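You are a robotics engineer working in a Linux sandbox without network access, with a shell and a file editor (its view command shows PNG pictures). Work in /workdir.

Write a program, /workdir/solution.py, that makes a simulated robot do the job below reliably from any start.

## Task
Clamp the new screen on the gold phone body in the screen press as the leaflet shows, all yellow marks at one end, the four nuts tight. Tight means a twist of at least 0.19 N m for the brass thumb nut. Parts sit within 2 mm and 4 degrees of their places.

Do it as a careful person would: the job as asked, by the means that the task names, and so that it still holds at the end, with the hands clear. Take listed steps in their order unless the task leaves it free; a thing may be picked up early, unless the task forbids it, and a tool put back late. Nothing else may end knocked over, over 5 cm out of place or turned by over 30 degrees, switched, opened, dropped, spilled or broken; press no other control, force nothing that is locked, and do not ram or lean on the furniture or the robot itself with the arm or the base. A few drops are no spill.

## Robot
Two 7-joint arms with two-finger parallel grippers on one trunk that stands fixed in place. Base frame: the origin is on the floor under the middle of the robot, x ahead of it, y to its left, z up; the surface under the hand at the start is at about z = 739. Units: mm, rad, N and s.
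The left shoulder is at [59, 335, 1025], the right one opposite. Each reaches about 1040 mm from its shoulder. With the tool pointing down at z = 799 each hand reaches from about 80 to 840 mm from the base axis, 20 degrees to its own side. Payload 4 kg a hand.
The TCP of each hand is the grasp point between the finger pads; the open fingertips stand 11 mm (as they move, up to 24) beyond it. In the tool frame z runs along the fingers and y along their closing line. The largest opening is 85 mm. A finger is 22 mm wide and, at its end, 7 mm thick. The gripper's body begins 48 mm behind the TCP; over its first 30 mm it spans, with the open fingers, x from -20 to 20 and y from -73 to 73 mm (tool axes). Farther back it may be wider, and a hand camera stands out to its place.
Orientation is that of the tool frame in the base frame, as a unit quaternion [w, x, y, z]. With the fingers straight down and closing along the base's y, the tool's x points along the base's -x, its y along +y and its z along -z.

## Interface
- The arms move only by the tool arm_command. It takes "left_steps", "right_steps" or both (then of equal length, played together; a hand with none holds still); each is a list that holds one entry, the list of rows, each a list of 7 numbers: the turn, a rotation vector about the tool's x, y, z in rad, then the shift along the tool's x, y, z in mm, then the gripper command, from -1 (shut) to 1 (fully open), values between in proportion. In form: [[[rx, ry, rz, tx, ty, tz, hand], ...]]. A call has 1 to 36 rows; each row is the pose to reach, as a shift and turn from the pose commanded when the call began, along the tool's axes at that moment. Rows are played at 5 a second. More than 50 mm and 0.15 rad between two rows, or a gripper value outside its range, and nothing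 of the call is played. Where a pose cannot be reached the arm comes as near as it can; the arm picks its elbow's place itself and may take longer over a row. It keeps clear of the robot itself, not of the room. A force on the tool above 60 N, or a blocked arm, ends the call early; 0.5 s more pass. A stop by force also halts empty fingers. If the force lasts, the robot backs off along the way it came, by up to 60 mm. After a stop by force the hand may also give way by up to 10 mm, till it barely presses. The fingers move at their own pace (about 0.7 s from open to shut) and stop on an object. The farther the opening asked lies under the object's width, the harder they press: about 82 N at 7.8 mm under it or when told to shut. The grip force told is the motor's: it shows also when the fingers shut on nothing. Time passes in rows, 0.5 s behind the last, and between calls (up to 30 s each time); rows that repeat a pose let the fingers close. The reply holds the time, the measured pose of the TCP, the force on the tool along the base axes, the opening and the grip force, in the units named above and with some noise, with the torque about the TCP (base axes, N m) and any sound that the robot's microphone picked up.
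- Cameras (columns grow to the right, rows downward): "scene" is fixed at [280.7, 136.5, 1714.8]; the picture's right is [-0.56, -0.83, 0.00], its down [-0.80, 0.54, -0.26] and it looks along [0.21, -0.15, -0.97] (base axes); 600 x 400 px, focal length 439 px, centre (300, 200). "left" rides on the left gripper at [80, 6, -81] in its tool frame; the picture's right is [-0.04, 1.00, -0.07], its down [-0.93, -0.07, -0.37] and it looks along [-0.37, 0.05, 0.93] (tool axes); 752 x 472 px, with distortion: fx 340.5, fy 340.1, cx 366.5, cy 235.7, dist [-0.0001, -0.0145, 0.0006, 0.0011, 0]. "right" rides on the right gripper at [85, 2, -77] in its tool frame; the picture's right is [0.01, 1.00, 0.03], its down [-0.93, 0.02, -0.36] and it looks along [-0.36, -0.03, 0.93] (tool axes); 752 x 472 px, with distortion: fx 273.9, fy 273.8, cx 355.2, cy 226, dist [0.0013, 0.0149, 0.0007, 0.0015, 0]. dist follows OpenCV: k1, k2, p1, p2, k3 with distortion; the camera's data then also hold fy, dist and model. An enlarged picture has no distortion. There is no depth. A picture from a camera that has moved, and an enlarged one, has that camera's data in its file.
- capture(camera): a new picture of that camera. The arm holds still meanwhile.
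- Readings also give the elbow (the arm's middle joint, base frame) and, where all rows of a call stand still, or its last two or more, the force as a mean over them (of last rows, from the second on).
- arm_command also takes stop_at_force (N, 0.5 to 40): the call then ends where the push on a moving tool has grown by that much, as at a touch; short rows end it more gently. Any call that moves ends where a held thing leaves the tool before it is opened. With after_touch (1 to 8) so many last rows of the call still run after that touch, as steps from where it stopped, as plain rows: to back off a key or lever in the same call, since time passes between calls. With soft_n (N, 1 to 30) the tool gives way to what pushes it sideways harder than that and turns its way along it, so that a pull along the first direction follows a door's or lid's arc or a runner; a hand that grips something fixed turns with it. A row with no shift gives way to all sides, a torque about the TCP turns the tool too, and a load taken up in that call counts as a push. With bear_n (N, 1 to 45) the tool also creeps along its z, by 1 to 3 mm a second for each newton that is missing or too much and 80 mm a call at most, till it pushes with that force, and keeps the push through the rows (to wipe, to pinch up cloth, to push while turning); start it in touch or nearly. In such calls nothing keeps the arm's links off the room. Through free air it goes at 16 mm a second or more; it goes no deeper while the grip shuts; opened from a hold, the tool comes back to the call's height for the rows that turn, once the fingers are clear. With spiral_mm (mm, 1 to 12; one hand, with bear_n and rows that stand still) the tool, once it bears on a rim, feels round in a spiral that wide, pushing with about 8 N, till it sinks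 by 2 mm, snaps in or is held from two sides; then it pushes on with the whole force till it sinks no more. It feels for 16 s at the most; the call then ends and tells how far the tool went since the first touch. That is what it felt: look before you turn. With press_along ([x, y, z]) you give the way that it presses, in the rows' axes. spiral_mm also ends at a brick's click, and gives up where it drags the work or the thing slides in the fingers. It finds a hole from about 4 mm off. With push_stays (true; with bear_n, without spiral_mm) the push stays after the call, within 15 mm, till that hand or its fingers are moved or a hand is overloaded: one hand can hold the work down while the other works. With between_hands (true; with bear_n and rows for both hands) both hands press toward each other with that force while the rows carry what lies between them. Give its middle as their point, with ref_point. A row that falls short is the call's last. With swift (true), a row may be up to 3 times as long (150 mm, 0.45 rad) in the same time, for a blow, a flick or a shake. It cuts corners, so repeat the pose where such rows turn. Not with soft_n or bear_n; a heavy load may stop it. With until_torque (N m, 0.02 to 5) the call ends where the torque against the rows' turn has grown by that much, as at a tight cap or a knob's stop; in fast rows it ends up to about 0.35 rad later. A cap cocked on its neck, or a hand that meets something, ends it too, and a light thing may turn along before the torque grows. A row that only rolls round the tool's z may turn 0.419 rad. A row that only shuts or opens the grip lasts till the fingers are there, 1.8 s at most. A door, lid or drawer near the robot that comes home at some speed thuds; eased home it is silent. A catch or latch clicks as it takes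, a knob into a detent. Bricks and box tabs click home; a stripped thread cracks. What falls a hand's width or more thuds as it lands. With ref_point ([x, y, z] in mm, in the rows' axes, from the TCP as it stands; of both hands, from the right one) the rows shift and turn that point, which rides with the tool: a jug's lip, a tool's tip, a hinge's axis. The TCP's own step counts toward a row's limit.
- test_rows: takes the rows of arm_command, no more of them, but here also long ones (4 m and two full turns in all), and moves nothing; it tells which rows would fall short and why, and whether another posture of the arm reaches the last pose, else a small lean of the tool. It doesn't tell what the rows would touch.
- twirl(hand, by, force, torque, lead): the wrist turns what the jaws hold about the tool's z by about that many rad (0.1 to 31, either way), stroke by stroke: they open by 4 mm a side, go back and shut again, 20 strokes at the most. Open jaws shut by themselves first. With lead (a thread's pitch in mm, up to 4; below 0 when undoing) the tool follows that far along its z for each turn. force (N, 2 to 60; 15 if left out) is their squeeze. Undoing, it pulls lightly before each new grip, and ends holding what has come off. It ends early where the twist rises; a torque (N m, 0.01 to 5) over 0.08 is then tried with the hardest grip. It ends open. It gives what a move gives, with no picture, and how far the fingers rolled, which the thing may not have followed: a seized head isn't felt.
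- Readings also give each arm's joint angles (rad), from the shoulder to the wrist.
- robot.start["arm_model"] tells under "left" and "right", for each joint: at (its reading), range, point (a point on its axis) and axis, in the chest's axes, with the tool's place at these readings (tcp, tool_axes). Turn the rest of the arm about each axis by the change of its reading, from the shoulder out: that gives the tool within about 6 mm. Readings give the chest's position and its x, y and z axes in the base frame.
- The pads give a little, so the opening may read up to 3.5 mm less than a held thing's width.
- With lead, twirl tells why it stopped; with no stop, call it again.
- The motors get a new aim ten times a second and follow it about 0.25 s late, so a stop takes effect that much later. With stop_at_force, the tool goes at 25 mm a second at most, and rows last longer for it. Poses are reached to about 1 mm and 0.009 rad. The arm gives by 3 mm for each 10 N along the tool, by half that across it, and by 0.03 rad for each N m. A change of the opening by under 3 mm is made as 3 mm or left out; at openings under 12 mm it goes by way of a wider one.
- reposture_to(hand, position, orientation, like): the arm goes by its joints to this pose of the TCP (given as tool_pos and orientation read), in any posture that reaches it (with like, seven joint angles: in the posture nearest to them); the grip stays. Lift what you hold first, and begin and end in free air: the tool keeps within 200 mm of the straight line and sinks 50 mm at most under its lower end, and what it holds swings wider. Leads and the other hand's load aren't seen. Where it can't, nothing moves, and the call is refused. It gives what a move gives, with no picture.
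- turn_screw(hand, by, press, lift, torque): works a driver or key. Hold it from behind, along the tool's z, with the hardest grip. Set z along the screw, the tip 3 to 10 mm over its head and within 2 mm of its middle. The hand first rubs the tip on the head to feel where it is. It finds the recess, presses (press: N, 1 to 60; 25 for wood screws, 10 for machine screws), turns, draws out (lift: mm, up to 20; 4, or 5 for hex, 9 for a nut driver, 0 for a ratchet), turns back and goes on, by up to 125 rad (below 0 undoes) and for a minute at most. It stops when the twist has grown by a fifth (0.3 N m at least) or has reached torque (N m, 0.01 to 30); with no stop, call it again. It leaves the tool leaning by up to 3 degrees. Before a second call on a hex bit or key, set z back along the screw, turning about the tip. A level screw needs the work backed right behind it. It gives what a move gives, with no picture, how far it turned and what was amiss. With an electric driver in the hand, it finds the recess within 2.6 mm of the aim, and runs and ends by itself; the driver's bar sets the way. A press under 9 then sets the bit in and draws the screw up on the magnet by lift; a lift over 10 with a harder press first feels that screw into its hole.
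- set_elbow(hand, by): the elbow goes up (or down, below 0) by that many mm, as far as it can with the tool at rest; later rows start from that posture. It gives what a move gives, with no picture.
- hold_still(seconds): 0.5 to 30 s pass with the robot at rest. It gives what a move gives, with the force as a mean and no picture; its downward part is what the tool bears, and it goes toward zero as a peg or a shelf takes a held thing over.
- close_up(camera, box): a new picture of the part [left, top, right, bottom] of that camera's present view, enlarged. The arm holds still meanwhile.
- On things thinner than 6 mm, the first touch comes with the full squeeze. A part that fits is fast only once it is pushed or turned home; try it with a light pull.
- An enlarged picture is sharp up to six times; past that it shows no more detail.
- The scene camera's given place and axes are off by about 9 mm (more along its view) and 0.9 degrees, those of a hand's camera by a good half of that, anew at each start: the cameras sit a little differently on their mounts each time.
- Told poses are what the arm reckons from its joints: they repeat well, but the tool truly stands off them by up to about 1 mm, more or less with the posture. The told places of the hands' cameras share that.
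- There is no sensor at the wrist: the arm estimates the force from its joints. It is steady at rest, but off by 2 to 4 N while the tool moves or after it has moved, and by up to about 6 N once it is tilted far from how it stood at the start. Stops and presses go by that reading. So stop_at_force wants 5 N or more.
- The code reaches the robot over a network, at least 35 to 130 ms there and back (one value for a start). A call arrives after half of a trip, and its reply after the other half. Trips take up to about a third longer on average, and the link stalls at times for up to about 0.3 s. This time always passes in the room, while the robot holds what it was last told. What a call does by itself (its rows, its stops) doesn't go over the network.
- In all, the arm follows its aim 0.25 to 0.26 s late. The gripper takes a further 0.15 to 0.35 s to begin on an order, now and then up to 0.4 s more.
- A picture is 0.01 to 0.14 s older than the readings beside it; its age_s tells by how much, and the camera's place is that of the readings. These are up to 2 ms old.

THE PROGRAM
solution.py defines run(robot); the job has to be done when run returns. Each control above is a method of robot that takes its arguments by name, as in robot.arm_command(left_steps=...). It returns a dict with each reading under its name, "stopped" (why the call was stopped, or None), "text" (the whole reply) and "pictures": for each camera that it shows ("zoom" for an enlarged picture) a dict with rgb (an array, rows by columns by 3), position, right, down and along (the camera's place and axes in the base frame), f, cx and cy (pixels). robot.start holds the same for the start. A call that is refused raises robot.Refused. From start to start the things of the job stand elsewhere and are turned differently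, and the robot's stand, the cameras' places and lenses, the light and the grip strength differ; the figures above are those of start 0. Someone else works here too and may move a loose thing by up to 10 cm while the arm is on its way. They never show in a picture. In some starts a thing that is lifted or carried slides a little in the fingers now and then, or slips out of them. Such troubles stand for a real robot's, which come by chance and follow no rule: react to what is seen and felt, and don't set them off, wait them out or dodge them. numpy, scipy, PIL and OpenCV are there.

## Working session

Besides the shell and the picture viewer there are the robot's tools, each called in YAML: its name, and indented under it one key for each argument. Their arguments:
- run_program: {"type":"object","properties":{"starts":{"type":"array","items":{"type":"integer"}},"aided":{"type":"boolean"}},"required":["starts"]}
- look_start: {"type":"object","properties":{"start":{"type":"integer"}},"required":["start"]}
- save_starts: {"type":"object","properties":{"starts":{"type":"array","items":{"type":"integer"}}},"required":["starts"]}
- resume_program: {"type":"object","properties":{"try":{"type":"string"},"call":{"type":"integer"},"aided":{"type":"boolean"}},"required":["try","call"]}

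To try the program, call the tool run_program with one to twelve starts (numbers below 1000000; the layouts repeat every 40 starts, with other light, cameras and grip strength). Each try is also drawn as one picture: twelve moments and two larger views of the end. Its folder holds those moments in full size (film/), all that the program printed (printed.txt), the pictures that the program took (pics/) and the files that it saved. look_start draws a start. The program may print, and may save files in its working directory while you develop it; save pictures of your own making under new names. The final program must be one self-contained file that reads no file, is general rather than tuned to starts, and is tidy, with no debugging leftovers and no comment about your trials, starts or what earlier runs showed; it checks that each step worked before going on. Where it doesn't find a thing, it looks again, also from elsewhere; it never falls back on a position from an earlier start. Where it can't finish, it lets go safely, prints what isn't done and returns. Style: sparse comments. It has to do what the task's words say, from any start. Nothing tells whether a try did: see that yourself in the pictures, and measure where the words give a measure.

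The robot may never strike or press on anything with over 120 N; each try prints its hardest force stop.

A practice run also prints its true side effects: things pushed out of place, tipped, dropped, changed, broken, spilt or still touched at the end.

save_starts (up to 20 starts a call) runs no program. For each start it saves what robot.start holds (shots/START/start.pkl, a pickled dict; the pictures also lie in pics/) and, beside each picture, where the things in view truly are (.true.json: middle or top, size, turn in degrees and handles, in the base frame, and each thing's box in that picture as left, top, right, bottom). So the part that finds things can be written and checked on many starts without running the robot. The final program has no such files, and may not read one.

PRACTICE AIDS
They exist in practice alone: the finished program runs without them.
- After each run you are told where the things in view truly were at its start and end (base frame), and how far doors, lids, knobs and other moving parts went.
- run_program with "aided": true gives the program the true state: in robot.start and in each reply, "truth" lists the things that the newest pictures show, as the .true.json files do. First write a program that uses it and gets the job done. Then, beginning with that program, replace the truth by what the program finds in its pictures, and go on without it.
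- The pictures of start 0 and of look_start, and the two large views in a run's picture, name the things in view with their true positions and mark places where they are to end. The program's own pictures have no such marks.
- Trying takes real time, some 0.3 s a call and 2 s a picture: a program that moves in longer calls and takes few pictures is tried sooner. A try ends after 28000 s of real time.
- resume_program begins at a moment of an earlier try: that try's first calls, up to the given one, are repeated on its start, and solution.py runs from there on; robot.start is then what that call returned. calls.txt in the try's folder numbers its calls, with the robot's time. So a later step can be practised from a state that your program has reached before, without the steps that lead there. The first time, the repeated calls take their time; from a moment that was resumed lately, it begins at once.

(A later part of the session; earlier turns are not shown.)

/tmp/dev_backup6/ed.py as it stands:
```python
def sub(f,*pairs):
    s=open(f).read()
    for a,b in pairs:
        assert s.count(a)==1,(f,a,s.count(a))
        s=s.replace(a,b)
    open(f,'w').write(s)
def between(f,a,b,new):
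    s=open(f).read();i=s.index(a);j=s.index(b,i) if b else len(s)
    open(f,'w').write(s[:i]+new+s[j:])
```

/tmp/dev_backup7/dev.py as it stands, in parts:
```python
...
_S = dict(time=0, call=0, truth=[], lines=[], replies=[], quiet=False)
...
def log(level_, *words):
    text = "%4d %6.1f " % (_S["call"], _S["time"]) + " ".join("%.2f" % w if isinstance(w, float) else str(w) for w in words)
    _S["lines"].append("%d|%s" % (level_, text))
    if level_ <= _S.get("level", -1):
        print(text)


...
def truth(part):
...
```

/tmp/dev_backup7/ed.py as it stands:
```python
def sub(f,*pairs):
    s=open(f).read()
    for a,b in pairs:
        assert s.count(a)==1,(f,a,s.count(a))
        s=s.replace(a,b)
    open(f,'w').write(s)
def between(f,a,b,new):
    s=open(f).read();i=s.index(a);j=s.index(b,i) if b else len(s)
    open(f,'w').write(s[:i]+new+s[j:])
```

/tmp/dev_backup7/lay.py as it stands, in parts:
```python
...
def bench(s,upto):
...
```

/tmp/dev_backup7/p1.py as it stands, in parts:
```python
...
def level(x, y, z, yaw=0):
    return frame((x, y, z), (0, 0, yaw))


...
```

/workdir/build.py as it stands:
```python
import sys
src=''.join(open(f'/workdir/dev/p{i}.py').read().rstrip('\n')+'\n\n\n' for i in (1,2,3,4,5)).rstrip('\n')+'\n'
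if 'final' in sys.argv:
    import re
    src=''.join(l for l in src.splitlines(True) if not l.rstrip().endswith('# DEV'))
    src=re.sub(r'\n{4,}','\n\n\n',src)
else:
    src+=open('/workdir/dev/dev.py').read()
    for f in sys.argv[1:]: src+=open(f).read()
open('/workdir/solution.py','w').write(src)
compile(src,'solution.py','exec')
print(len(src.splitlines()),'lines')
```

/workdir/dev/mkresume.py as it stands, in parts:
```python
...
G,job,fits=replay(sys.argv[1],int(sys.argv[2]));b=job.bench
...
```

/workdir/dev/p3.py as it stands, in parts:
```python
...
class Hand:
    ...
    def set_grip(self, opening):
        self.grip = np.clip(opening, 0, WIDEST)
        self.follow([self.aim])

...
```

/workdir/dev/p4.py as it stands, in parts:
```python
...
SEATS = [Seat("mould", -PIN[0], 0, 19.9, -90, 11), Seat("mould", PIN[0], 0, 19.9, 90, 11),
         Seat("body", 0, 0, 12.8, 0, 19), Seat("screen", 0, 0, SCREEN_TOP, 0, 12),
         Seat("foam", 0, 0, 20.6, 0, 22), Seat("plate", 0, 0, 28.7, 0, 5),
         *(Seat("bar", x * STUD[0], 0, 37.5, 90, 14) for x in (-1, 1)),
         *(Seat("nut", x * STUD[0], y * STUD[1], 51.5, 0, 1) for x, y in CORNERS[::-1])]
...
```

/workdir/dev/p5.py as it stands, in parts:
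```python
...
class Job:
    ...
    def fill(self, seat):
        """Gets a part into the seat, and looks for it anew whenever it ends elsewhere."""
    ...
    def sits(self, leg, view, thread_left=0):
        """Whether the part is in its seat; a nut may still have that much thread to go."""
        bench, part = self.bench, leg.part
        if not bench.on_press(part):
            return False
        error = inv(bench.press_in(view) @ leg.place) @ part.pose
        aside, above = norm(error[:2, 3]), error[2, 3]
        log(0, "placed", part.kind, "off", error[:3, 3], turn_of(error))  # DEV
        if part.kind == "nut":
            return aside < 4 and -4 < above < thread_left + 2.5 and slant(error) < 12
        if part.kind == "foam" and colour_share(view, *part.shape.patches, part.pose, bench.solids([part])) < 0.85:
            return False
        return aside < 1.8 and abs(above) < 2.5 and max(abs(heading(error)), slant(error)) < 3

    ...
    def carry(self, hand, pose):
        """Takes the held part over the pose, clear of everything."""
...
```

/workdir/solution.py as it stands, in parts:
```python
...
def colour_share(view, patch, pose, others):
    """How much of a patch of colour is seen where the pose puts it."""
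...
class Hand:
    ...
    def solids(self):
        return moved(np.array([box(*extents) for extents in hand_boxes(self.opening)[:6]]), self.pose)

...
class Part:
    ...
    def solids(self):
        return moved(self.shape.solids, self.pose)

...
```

resume_program:
  try: "025_start1"
  call: 228
  aided: true

```text
start 1: the program ran to its end; ended at 550 s after 36 calls; force stops 0; side effects: none; picture: runs/026_start1/film.png
truly, at the start (base frame, mm): green mould end middle [786.0, -31.0, 749.0], turned -4.0 degrees; blue clamp bar middle [713.0, 200.0, 748.0], turned -94.0 degrees; green mould end middle [779.0, -138.0, 749.0], turned -4.0 degrees; blue clamp bar middle [661.0, -356.0, 748.0], turned 91.0 degrees; gold phone body middle [663.0, 106.0, 747.0], turned 79.0 degrees; new white screen middle [752.0, 101.0, 745.0], turned 94.0 degrees; orange foam pad middle [647.0, -256.0, 743.0], turned -94.0 degrees; black pressure plate middle [731.0, -262.0, 748.0], turned -94.0 degrees; brass thumb nut middle [673.0, 247.0, 743.0], turned -76.0 degrees; brass thumb nut middle [744.0, 236.0, 743.0], turned -101.0 degrees; brass thumb nut middle [650.0, -411.0, 743.0], turned 81.0 degrees; brass thumb nut middle [722.0, -402.0, 743.0], turned 61.0 degrees; screen press middle [682.0, -78.0, 766.0], turned -94.0 degrees; grey job board middle [710.0, -80.0, 737.0], turned -94.0 degrees; blue contact plate middle [605.0, -547.0, 747.0], turned -93.0 degrees
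truly, at the end (base frame, mm): green mould end middle [677.0, -143.0, 763.0], turned -93.0 degrees; blue clamp bar middle [713.0, 200.0, 748.0], turned -94.0 degrees; green mould end middle [685.0, -12.0, 763.0], turned 86.0 degrees; blue clamp bar middle [661.0, -356.0, 748.0], turned 91.0 degrees; new white screen middle [681.0, -78.0, 766.0], turned -94.0 degrees; orange foam pad middle [682.0, -79.0, 770.0], turned -94.0 degrees; black pressure plate middle [681.0, -78.0, 777.0], turned -94.0 degrees; brass thumb nut middle [673.0, 247.0, 743.0], turned -76.0 degrees; brass thumb nut middle [744.0, 236.0, 743.0], turned -101.0 degrees; brass thumb nut middle [650.0, -411.0, 743.0], turned 81.0 degrees; brass thumb nut middle [722.0, -402.0, 743.0], turned 61.0 degrees; screen press middle [682.0, -78.0, 766.0], turned -94.0 degrees; grey job board middle [710.0, -80.0, 737.0], turned -94.0 degrees; leaflet middle [941.0, -27.0, 863.0], turned -89.0 degrees
   2  500.6 plan foam ways_to_seat 1.8 right w 61/71 [ 0.   -0.   13.43] tilt 1 lean 0 roll 296 | tilt -0 lean 0 roll 296 | (-0.0 0.0 22.1 y0.0 s0.0)
   4  502.4 locate foam (-4.2 -0.5 23.8 y0.8 s0.5) 0.97 c1.00 [0.34 0.27 1.02] [0.01 0.15 0.26] T[-0.2 -1.  -4. ] yaw -93.0/-93 tilt 0
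   9  511.6 bunched 25.2 [-1.9 -1.   9.7] T[-1.2 -1.  -7. ] yaw -93.0/-93 tilt 2
  13  515.7 sight foam c1.00 T[-0.7 -2.   2. ] yaw -93.0/-93 tilt 1
  15  519.6 sight foam c1.00 T[-1.5 -2.2  1.6] yaw -93.0/-93 tilt 1
  16  523.1 down foam [ 0.18 -0.21 -0.44] [-0.2  0.3  2.2]
  22  529.5 locate foam (0.1 0.2 23.9 y-0.1 s0.0) 0.95 c1.00 [0.1  0.16 0.24] [-0.03 -0.03 -0.13] T[-0.7 -0.4  1.1] yaw -94.0/-94 tilt 0
  22  529.5 placed foam off [0.36 0.28 0.42] [ 0.   -0.03 -0.16]
  22  529.5 plan plate ways_to_seat 2.9 right w 61/71 [ 0.   -0.   11.29] tilt 0 lean -0 roll 280 | tilt -0 lean 0 roll 296 | (0.0 0.0 30.8 y0.0 s0.0)
  24  532.0 locate plate (179.7 60.4 2.9 y-0.2 s0.3) 0.89 c1.00 [ 0.58 -0.66  0.29] [-0.16  0.45 -0.27] T[-0.6 -0.   0.3] yaw -94.0/-94 tilt 0
  26  537.2 gripped plate 61.0 61.2 [0.6 0.1 1.8] [ 0.06 -0.39  0.02]
  30  542.2 sight plate 0.95 c1.00 [0.48 0.09 0.87] [ 0.04 -0.38  0.17] T[-0.1 -1.2  1.2] yaw -93.0/-93 tilt 0
  32  544.5 sight plate 0.96 c1.00 [-0.62 -0.25  0.45] [-0.45 -0.   -0.04] T[-0.5 -1.1  1.8] yaw -94.0/-94 tilt 0
  33  546.6 down plate [0.56 0.16 0.38] [ 1.1 -0.2  5.1]
  36  550.2 locate plate (-0.4 -0.4 33.3 y-0.0 s0.4) 0.89 c1.00 [-0.38 -0.39  0.96] [-0.26 -0.34 -0.03] T[-0.2 -0.8  1.9] yaw -94.0/-94 tilt 0
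  36  550.2 placed plate off [-0.24 -0.27  0.98] [-0.25 -0.37 -0.07]
  36  550.2 end: real 84 cpu 3 retries 0
```

```bash
cd /workdir && cat > /tmp/exp.py <<'E'

_set_down = Job.set_down
def _set_down2(self, hand, place, entry):
    off = _S.pop("above", None)
    if off is None:
        return _set_down(self, hand, place, entry)
    self.carry(hand, hand.press @ place @ level(off[0], off[1], 0, off[2]))
    hand.set_grip(hand.grasp.width + 15)
    hand.set_grip(23)
    log(0, "DROP", off)
    return _set_down(self, hand, place, entry)
Job.set_down = _set_down2
def experiment(job):
    _S["level"]=0
    _S["cap"]=2200
    rng=np.random.default_rng(1)
    for i in range(10):
        _S["above"]=rng.uniform(-1,1,3)*(18,14,15)*(0.4+0.12*i)
        job.under_way=True
        job.fill(SEATS[4])
        foam=[p for p in job.bench.parts if p.kind=="foam"][0]
        log(0,"DONE",truth(foam))
        foam.seat=None
E
python dev/mkresume.py 025_start1/ 228 /tmp/exp.py | tail -1
```

```text
Trying the foam again: dropped over the seat for the test
```

resume_program:
  try: "025_start1"
  call: 228
  aided: true

```text
start 1: the program ran to its end; ended at 1342 s after 491 calls; force stops 0; side effects: none; picture: runs/027_start1/film.png
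truly, at the start (base frame, mm): green mould end middle [786.0, -31.0, 749.0], turned -4.0 degrees; blue clamp bar middle [713.0, 200.0, 748.0], turned -94.0 degrees; green mould end middle [779.0, -138.0, 749.0], turned -4.0 degrees; blue clamp bar middle [661.0, -356.0, 748.0], turned 91.0 degrees; gold phone body middle [663.0, 106.0, 747.0], turned 79.0 degrees; new white screen middle [752.0, 101.0, 745.0], turned 94.0 degrees; orange foam pad middle [647.0, -256.0, 743.0], turned -94.0 degrees; black pressure plate middle [731.0, -262.0, 748.0], turned -94.0 degrees; brass thumb nut middle [673.0, 247.0, 743.0], turned -76.0 degrees; brass thumb nut middle [744.0, 236.0, 743.0], turned -101.0 degrees; brass thumb nut middle [650.0, -411.0, 743.0], turned 81.0 degrees; brass thumb nut middle [722.0, -402.0, 743.0], turned 61.0 degrees; screen press middle [682.0, -78.0, 766.0], turned -94.0 degrees; grey job board middle [710.0, -80.0, 737.0], turned -94.0 degrees; blue contact plate middle [605.0, -547.0, 747.0], turned -93.0 degrees
truly, at the end (base frame, mm): green mould end middle [665.0, -144.0, 763.0], turned -97.0 degrees; blue clamp bar middle [713.0, 200.0, 748.0], turned -94.0 degrees; green mould end middle [679.0, -13.0, 763.0], turned 84.0 degrees; blue clamp bar middle [661.0, -356.0, 748.0], turned 91.0 degrees; gold phone body middle [671.0, -78.0, 760.0], turned -96.0 degrees; new white screen middle [672.0, -78.0, 766.0], turned -96.0 degrees; orange foam pad middle [671.0, -79.0, 770.0], turned -96.0 degrees; black pressure plate middle [731.0, -262.0, 748.0], turned -94.0 degrees; brass thumb nut middle [673.0, 247.0, 743.0], turned -76.0 degrees; brass thumb nut middle [744.0, 236.0, 743.0], turned -101.0 degrees; brass thumb nut middle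 [650.0, -411.0, 743.0], turned 81.0 degrees; brass thumb nut middle [722.0, -402.0, 743.0], turned 61.0 degrees; screen press middle [671.0, -79.0, 766.0], turned -96.0 degrees; grey job board middle [710.0, -80.0, 737.0], turned -94.0 degrees; leaflet middle [941.0, -27.0, 863.0], turned -89.0 degrees
 92  655.7 placed foam off [-0.9   4.89  0.44] [ 1.86  0.42 -0.42]
 110  681.8 placed foam off [ 0.87 -0.34  0.54] [-0.13 -0.05  0.03]
 110  681.8 DONE T[-0.2 -0.  -0.7] yaw -96.0/-96 tilt 0
 122  699.1 DROP [ 7.55 -1.63  0.95]
Trying the foam again: it slipped out of the fingers
 125  701.9 RETRY foam it slipped out of the fingers
 151  757.4 placed foam off [-0.64 -0.41  0.35] [-0.02 -0.05  0.05]
 151  757.4 DONE T[-0.4 -0.  -0.7] yaw -96.0/84 tilt 0
 163  779.3 DROP [-12.93   5.39   0.87]
Trying the foam again: it slipped out of the fingers
 166  782.0 RETRY foam it slipped out of the fingers
 192  826.0 placed foam off [0.48 0.83 0.31] [ 0.13 -0.12  0.33]
 192  826.0 DONE T[ 0.7 -1.9 -0.7] yaw -96.0/84 tilt 0
 204  843.8 DROP [-5.39  7.11 -5.2 ]
Trying the foam again: it slipped out of the fingers
 207  846.5 RETRY foam it slipped out of the fingers
Trying the foam again: it is stuck
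 226  884.1 RETRY foam it is stuck
 234  902.0 placed foam off [-9.5  8.9  4.1] [ 2.24  3.53 -8.15]
 252  928.7 placed foam off [0.08 0.51 0.3 ] [ 0.13 -0.43  0.09]
 252  928.7 DONE T[-0.  -1.8 -0.7] yaw -96.0/84 tilt 0
 264  946.3 DROP [ -1.67 -10.25  -2.91]
Trying the foam again: it lies askew in the fingers
 267  949.1 RETRY foam it lies askew in the fingers
 310 1025.0 placed foam off [0.42 0.01 0.35] [ 0.13 -0.32  0.38]
 310 1025.0 DONE T[-0.  -1.8 -0.7] yaw -96.0/84 tilt 0
 322 1043.5 DROP [-11.96  -7.45   8.41]
Trying the foam again: it slipped out of the fingers
 325 1046.3 RETRY foam it slipped out of the fingers
 351 1089.8 placed foam off [ 0.34 -0.36  0.55] [-0.17 -0.    0.08]
 351 1089.8 DONE T[-0.  -0.8 -0.7] yaw -96.0/-96 tilt 0
 363 1111.6 DROP [-9.8  -0.51 17.88]
Trying the foam again: it slipped out of the fingers
 366 1114.6 RETRY foam it slipped out of the fingers
 392 1174.8 placed foam off [1.04 0.56 0.38] [-0.   -0.1  -0.13]
 392 1174.8 DONE T[-0.9  0.1 -0.7] yaw -96.0/-96 tilt 0
 404 1197.0 DROP [22.6   8.56  1.68]
Trying the foam again: it slipped out of the fingers
 407 1199.8 RETRY foam it slipped out of the fingers
 433 1243.1 placed foam off [-0.79  0.03  0.43] [-0.11  0.34 -0.4 ]
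 433 1243.1 DONE T[-0.  -1.9 -0.7] yaw -97.0/-96 tilt 0
 445 1260.8 DROP [-11.89 -14.06  20.86]
Trying the foam again: it lies askew in the fingers
 448 1264.0 RETRY foam it lies askew in the fingers
 491 1341.6 placed foam off [ 0.4  -0.15  0.26] [-0.07  0.05 -0.01]
 491 1341.6 DONE T[ 0.1 -0.8 -0.7] yaw -96.0/-96 tilt 0
 491 1341.6 end: real 1299 cpu 143 retries 12
```

```bash
cd /workdir && grep -v ' try \| cand ' runs/027_start1/log.txt | awk '$2>=20 && $2<=92' | sed -E 's/ +/ /g; s/\[ /[/g; s/ \]/]/g' | cut -c1-150 | head -90
```

```text
2| 20 525.5 move right 8 err [0.53 -0.97 -0.17] [0.15 -0.15 0.27] F [0.4 0.7 1.4] open 85.2 T 0.06 roll 307/295 
2| 22 529.0 move right 14 err [0.5 -0.28 0.03] [0.35 0.1 0.16] F [0.1 0.3 0.6] open 85.2 T 0.24 roll 233/225 
1| 23 529.0 inspect foam (0.0 0.4 95.4 y-0.4 s0.1) 3 0.85 (9.6 2.6 26.2 y3.6 s2.4) T[-1. -1. -3.6] yaw -90.0/-90 tilt 0
1| 23 529.0 plan foam ways_to_seat 1.8 right w 61/71 [0. -0. 13.43] tilt 2 lean -0 roll 293 | tilt -0 lean 0 roll 296 | (-0.0 0.0 22.1 y0.0 s0.0)
2| 24 550.9 move right 12 err [-0.27 0.4 0.85] [0.04 0.2 -0.23] F [0.1 -0.5 -0.2] open 71.2 T 0.02 roll 300/293 
1| 25 550.9 locate foam (9.5 2.9 26.2 y3.4 s2.2) 0.97 c1.00 [-0.09 0.4 0.] [0. 0.12 -0.28] T[-0.6 -0.9 -3.6] yaw -90.0/-90 tilt 0
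2| 26 553.8 move right 11 err [-0.46 0.23 -0.2] [-0.21 -0.08 0.06] F [0.6 0. 2.3] open 71.2 T 0.00 roll 300/293 
2| 27 555.0 move right 3 err [-0.22 -0.04 -0.21] [0.01 -0.06 0.04] F [1.4 -0.6 2.5] open 71.2 T -0.01 roll 300/293 
2| 28 556.2 move right 1 err [0.24 0.57 1.05] [-0.07 -0.12 0.03] F [1.5 -0.3 3.9] open 54.5 T 0.07 roll 300/293 
2| 29 558.1 move right 1 err [1.07 0.1 3.64] [0.03 -0.33 0.02] F [0.6 0.2 5.3] open 38.5 T 0.13 roll 300/293 
2| 30 559.6 move right 1 err [-0.45 0.87 3.85] [0.11 0.01 -0.31] F [-1.7 -0.7 7.5] open 22.5 T -0.01 roll 300/293 
1| 30 559.6 bunched 22.5 [-1.7 -0.7 7.5] T[-1.6 0.1 -6.6] yaw -90.0/-90 tilt 5
2| 31 561.0 move right 4 err [-0.65 -0.33 -1.45] [0.03 0.26 -0.15] F [0. -0.1 -1.7] open 22.5 T 0.09 roll 300/293 
2| 32 562.6 move right 5 err [-0.06 0.37 -1.37] [0.02 0.18 -0.1] F [-0.6 -1.1 0.2] open 22.5 T 0.06 roll 300/293 
2| 33 564.0 move right 4 err [-0.56 -0.27 -0.82] [0.29 0.11 -0.24] F [1.2 -0.8 0.8] open 22.5 T 0.22 roll 302/296 
1| 34 564.0 sight foam c1.00 T[-2.4 -3.5 -1.3] yaw -93.0/-93 tilt 5
2| 34 564.0 press 0.78 [0.02 0.11 1.08] -0.01
2| 35 566.7 move right 9 err [0.15 -0.35 -0.25] [0.28 0.09 -0.25] F [0.4 -0.7 1.5] open 22.5 T 0.21 roll 303/296 
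1| 36 566.7 sight foam c1.00 T[-2.6 -3.6 -1.6] yaw -93.0/-93 tilt 5
2| 37 570.3 move right 14 err [-0.55 -0.05 -0.33] [-0.28 0.19 0.24] F [-0.2 0. 1.4] open 22.5 T -0.03 roll 303/296 
1| 37 570.3 down foam [-0.55 -0.05 -0.33] [-0.2 0. 1.4]
2| 38 571.5 move right 1 err [-0.29 -0.03 0.07] [-0.2 0.13 0.17] F [0. 0. 1.8] open 36.5 T -0.02 roll 303/296 
2| 39 572.7 move right 1 err [-0.3 -0.02 0.15] [-0.14 0.09 0.12] F [-0.2 0. 1.7] open 48.5 T -0.04 roll 303/296 
2| 40 573.9 move right 1 err [-0.21 -0.12 0.1] [-0.1 0.06 0.08] F [-0.2 0. 1.5] open 61.2 T -0.04 roll 303/296 
2| 41 575.1 move right 1 err [-0.15 -0.08 0.07] [-0.07 0.04 0.06] F [-0.2 0.1 1.6] open 69.2 T -0.03 roll 303/296 
2| 42 576.6 move right 5 err [0.05 0.42 0.1] [-0.05 0.03 0.04] F [-0.1 1. -0.7] open 69.2 T 0.01 roll 302/296 
1| 43 576.6 locate foam (1.0 -0.7 24.2 y0.0 s0.1) 0.96 c1.00 [1.01 -0.72 0.29] [-0.12 -0.08 0.03] T[-0.6 -1.2 1.4] yaw -94.0/-93 tilt 0
2| 43 576.6 press 0.87 [-0.15 -0.09 0.98] 0.03
0| 43 576.6 placed foam off [1.14 -0.62 0.4] [-0.12 -0.13 0.]
0| 43 576.6 DONE T[0.1 -0.1 -0.7] yaw -94.0/-93 tilt 0
1| 43 576.6 plan foam ways_to_seat 1.5 right w 61/71 [0. -0. 13.43] tilt -0 lean 0 roll 296 | tilt -0 lean 0 roll 296 | (0.0 -0.0 22.1 y-0.0 s0.0)
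2| 44 578.3 move right 4 err [-0.37 0. -0.02] [0.29 0.11 -0.22] F [0.1 0.6 -0.1] open 72.5 T 0.08 roll 302/296 
1| 45 578.3 locate foam (0.9 -0.3 23.9 y0.1 s0.0) 0.97 c1.00 [0.88 -0.33 1.75] [-0. 0.03 0.07] T[-0.3 -0.9 1.1] yaw -94.0/-93 tilt 0
2| 46 581.4 move right 12 err [-0.29 -0.23 -0.58] [0.12 -0.34 -0.15] F [0.6 -0.1 1.3] open 72.5 T 0.24 roll 303/295 
2| 47 582.2 move right 1 err [0.1 -0.26 -0.21] [0.08 -0.24 -0.1] F [0.7 0.1 1.] open 72.5 T 0.21 roll 303/295 
2| 48 583.8 move right 1 err [0.57 0.32 1.55] [0.06 -0.17 -0.07] F [0.2 -0.5 2.9] open 51.5 T 0.16 roll 303/295 
2| 49 585.8 move right 1 err [1.6 0.42 3.19] [0.28 -0.2 -0.05] F [1.9 0.1 5.1] open 38.5 T 0.09 roll 303/295 
2| 50 587.2 move right 1 err [-0.28 0.8 3.73] [-0.12 0.03 0.05] F [-2. -0.2 6.5] open 23.5 T 0.15 roll 303/295 
1| 50 587.2 bunched 23.5 [-2. -0.2 6.5] T[-1.3 -1.9 -6.9] yaw -93.0/-93 tilt 0
2| 51 588.5 move right 4 err [0.02 -0. -1.67] [-0.12 0.03 0.05] F [-0.7 -0.5 -1.4] open 23.5 T -0.07 roll 303/295 
2| 52 590.1 move right 5 err [-0.49 0.2 -0.8] [-0.09 0.02 0.03] F [-0.3 -0.1 -0.9] open 23.5 T -0.12 roll 302/295 
2| 53 591.5 move right 4 err [-0.43 0.02 -0.82] [0.05 0.03 -0.03] F [-0.3 0.8 -0.1] open 23.5 T 0.11 roll 303/296 
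2| 54 592.9 move right 1 err [-0.2 0.12 -0.47] [0.03 0.02 -0.02] F [-0.3 0.8 0.] open 76.8 T 0.12 roll 303/296 
2| 55 594.5 move right 1 err [-0.14 0.08 -0.33] [0.02 0.02 -0.02] F [-0.3 0.8 -0.1] open 23.2 T 0.12 roll 303/296 
0| 55 594.5 DROP [8.4 -2.74 -1.2]
2| 56 595.9 move right 4 err [-0.1 0.06 -0.7] [0.02 0.01 -0.01] F [-0.3 0.8 -0.1] open 23.2 T 0.12 roll 303/296 
2| 57 597.2 move right 4 err [-0.18 -0.3 -0.02] [0.05 0.03 -0.13] F [-1.4 -1. 0.1] open 22.8 T 0.18 roll 302/296 
1| 58 597.2 sight foam c0.00 T[3.9 13.6 65.5] yaw -95.0/-93 tilt 1
0| 58 597.2 RETRY foam it slipped out of the fingers
2| 59 599.3 move right 7 err [0.65 0.31 -0.49] [-0.01 0.1 0.19] F [-0.4 -2.5 0.8] open 84.8 T 0.18 roll 325/322 
2| 61 601.6 move right 8 err [0.02 0.33 0.13] [-0.17 0.22 -0.1] F [0.1 1.5 0.5] open 84.8 T 0.08 roll 308/295 
2| 63 605.1 move right 14 err [0.39 0.12 -0.07] [0.02 -0.19 -0.14] F [-0.3 -0.4 1.6] open 84.8 T 0.11 roll 233/225 
1| 64 605.1 inspect foam (0.3 -0.2 95.3 y0.1 s0.1) 3 0.93 (15.3 -4.0 26.9 y-1.0 s4.1) T[-0.9 -1.3 -2.9] yaw -95.0/-94 tilt 1
1| 64 605.1 plan foam ways_to_seat 2.2 right w 61/71 [0. -0. 13.43] tilt 3 lean 2 roll 297 | tilt -0 lean 0 roll 296 | (0.0 -0.0 22.1 y-0.0 s0.0)
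2| 65 614.5 move right 13 err [-0.23 -0.09 0.31] [-0. -0.13 0.21] F [0.3 0. 1.7] open 70.8 T 0.12 roll 303/297 
1| 66 614.5 locate foam (15.4 -3.4 27.5 y-1.1 s3.9) 1.00 c1.00 [0.04 0.57 0.63] [0.11 0.15 -0.07] T[-0.4 -1.4 -2.3] yaw -95.0/-95 tilt 1
2| 67 617.8 move right 13 err [0.01 -0.51 0.29] [-0.11 0.01 0.13] F [0.1 0.3 1.3] open 70.8 T -0.05 roll 305/297 
2| 68 619.2 move right 4 err [0.11 -0.05 -0.11] [-0.07 0.01 -0.07] F [0.8 0.8 1.7] open 70.8 T 0.10 roll 305/297 
2| 69 620.4 move right 1 err [4.77 -0.24 1.82] [0.59 -0.18 0.13] F [7.3 2.6 0.2] open 55.2 T 0.02 roll 305/297 
2| 70 623.1 move right 1 err [4.87 -2.34 3.22] [0.66 -0.11 0.37] F [7.6 -1.7 3.4] open 42.5 T 0.02 roll 305/298 
2| 71 624.2 move right 1 err [3.77 -1.24 5.92] [0.74 -0.2 0.37] F [4.2 -2.4 6.4] open 22.5 T -0.02 roll 305/298 
1| 71 624.2 bunched 22.5 [4.2 -2.4 6.4] T[-6.4 0.6 -5.3] yaw -95.0/-95 tilt 7
2| 72 625.6 move right 4 err [-0.33 0.16 0.22] [0.18 -0.09 0.12] F [0.7 -0.5 -0.3] open 22.5 T 0.25 roll 305/298 
2| 73 627.2 move right 5 err [0.07 0.11 -0.18] [0.04 -0.14 0.08] F [0.5 0.5 -1.1] open 22.5 T -0.10 roll 303/297 
2| 74 628.6 move right 4 err [0.02 0.5 -0.12] [-0.11 0.2 0.03] F [0.9 -2.1 -0.5] open 22.5 T 0.07 roll 303/296 
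1| 75 628.6 sight foam c1.00 T[-3. -3.7 -1.6] yaw -93.0/-93 tilt 8
2| 75 628.6 press 0.53 [-6.29 -6.6 0.11] -3.04
2| 76 632.7 move right 10 err [0.03 0.43 0.12] [-0.09 0.36 -0.01] F [-0.4 -1.2 0.4] open 22.5 T 0.16 roll 308/300 
1| 77 632.7 sight foam c1.00 T[-3.2 -3.1 -1.2] yaw -96.0/-96 tilt 8
2| 78 636.4 move right 15 err [-0.27 -0.27 -0.16] [-0.03 -0.04 -0.01] F [0.8 -0.1 1.4] open 22.5 T 0.10 roll 308/299 
1| 78 636.4 down foam [-0.27 -0.27 -0.16] [0.8 -0.1 1.4]
2| 79 637.8 move right 1 err [-0.09 -0.19 0.09] [-0.02 -0.03 -0.01] F [0.9 -0.1 1.3] open 36.0 T 0.10 roll 308/299 
2| 80 639.0 move right 1 err [-0.06 -0.13 -0.04] [-0.02 -0.02 -0.01] F [0.8 -0.1 1.4] open 49.2 T 0.11 roll 308/299 
2| 81 640.2 move right 1 err [-0.04 -0.19 -0.03] [-0.01 -0.02 -0.] F [0.9 -0.1 1.4] open 61.2 T 0.10 roll 308/299 
2| 82 641.2 move right 1 err [-0.03 -0.14 -0.02] [-0.01 -0.01 -0.] F [0.8 0. 1.4] open 69.2 T 0.10 roll 308/299 
2| 83 642.8 move right 5 err [0.07 -0.18 -0.25] [-0.01 -0.01 -0.] F [-0.5 -1.4 -1.5] open 69.2 T 0.23 roll 307/299 
1| 84 642.8 locate foam (7.1 1.8 24.2 y0.0 s0.6) 0.95 c1.00 [7.07 1.76 1.28] [0.5 0.26 0.04] T[-0.2 -1.6 -3.6] yaw -97.0/-96 tilt 2
2| 84 642.8 press 0.78 [8.03 -3.28 0.94] 0.41
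0| 84 642.8 placed foam off [-0.92 5.03 0.46] [0.54 0.24 -0.36]
0| 84 642.8 RETRY foam it does not sit in its place
2| 85 646.5 move right 7 err [0.49 0.13 0.01] [0. -0.09 -0.33] F [-0.4 -1.1 -0.1] open 85.2 T -0.14 roll 325/322 
2| 87 648.8 move right 8 err [-0.22 0.14 -0.07] [0.1 0.1 0.1] F [0.5 2.1 -0.2] open 85.2 T 0.17 roll 309/295 
2| 89 652.3 move right 14 err [-0.3 -0.23 0.13] [0.16 -0.21 0.11] F [-0.5 1.7 0.4] open 85.2 T 0.13 roll 234/224 
1| 90 652.3 inspect foam (-0.9 5.0 24.2 y-0.4 s0.6) 3 0.93 (-0.9 4.8 24.1 y-0.3 s1.9) T[-0.4 -1.6 -3.7] yaw -97.0/-96 tilt 2
1| 90 652.3 plan foam ways_to_seat 2.3 right w 61/71 [0. -0. 13.43] tilt -0 lean -2 roll 299 | tilt -0 lean 0 roll 299 | (0.0 -0.0 22.1 y-0.0 s0.0)
2| 91 655.7 move right 13 err [-0.28 -0.23 -0.22] [0.29 0.05 -0.02] F [-0.1 0.6 0.4] open 71.2 T 0.14 roll 309/299 
1| 92 655.7 locate foam (-1.1 5.0 24.0 y-0.4 s1.9) 0.96 c1.00 [-0.2 0.24 -0.17] [-0.02 -0.04 -0.04] T[-0.1 -1.4 -3.8] yaw -97.0/-96 tilt 2
2| 92 655.7 press 0.82 [-0.22 0.11 0.75] 0.04
0| 92 655.7 placed foam off [-0.9 4.89 0.44] [1.86 0.42 -0.42]
```

```bash
cd /workdir && grep -H "  press " runs/01[6-9]*/log.txt runs/02*/log.txt | sed -E 's#runs/##; s#/log.txt:2\|##; s/ +/ /g; s/\[ /[/g' | sort -k5,5n | awk '{print}' | head -24; grep -h "  press " runs/01[6-9]*/log.txt runs/02*/log.txt | wc -l
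```

```text
016_start171078 1641.5 press 0.79 [0.49 -0.08 -0.45] -0.71
016_start171102 1676.4 press 0.80 [-0.26 0.13 -0.26] -0.22
016_start171110 1691.6 press 0.80 [0.49 -0.06 0.06] -0.02
025_start11011 1697.6 press 0.82 [-0.06 -0.06 0.51] -0.03
027_start1 75 628.6 press 0.53 [-6.29 -6.6 0.11] -3.04
027_start1 301 1011.0 press 0.61 [-0.51 -0.14 0.39] 0.22
016_start8 124 236.8 press 0.64 [0.52 -1.01 0.41] 0.41
021_start8 124 240.6 press 0.66 [0.53 -1.33 0.12] 0.11
019_start11 330 632.3 press 0.67 [0.97 0.48 -0.14] -0.36
020_start14 115 198.6 press 0.67 [0.34 0.08 0.16] -0.26
017_start17 212 395.4 press 0.69 [-0.09 -0.3 -0.89] 0.02
019_start13 414 895.1 press 0.69 [0.4 0.55 -0.13] -0.16
017_start17 206 386.0 press 0.71 [-0.91 0.91 -0.75] 0.12
020_start9 146 251.7 press 0.71 [-0.91 0.43 0.21] 0.44
022_start10 123 223.9 press 0.71 [-0.47 0.58 -0.3 ] 0.19
023_start10 123 225.6 press 0.71 [-0.05 0.55 -0.23] -0.24
027_start1 183 812.5 press 0.71 [-0.13 -0.05 0.7 ] -0.02
019_start11 270 488.9 press 0.72 [0.43 0.02 0.42] -0.05
019_start13 157 276.1 press 0.72 [-0.91 1.12 0.51] 0.32
020_start2 154 293.6 press 0.72 [2.6 -0.41 -0.25] 0.14
024_start12 389 888.1 press 0.72 [0.22 -0.59 0.47] -0.07
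016_start8 365 810.4 press 0.73 [0.44 0.29 0.17] -0.17
017_start5 118 213.1 press 0.73 [-0.02 0.19 0.12] -0.37
020_start14 187 351.4 press 0.73 [0.4 0.07 0. ] -0.26
810
```

```bash
cd /workdir && cat /tmp/cap.py; python build.py final && awk 'length>112{print FILENAME": "FNR": "length}' solution.py; python -m pyflakes solution.py 2>&1 | head; python build.py /tmp/cap.py
```

```text
_S["cap"]=3200;_S["seed"]=5
1642 lines
solution.py: 1375: 115
python3.13: No module named pyflakes
1740 lines
```

```bash
cd /workdir && python - <<'E'
import sys
sys.path.insert(0,'dev')
from ed import *
sub('dev/p5.py',('''        if part.kind == "foam" and colour_share(view, *part.shape.patches, part.pose, bench.solids([part])) < 0.85:
            return False
''','''        if part.shape.give and colour_share(view, *part.shape.patches, part.pose, bench.solids([part])) < 0.85:
            return False
'''))
E
python build.py final && awk 'length>112{print FILENAME": "FNR": "length}' solution.py; python build.py /tmp/cap.py
```

```text
1642 lines
1740 lines
```

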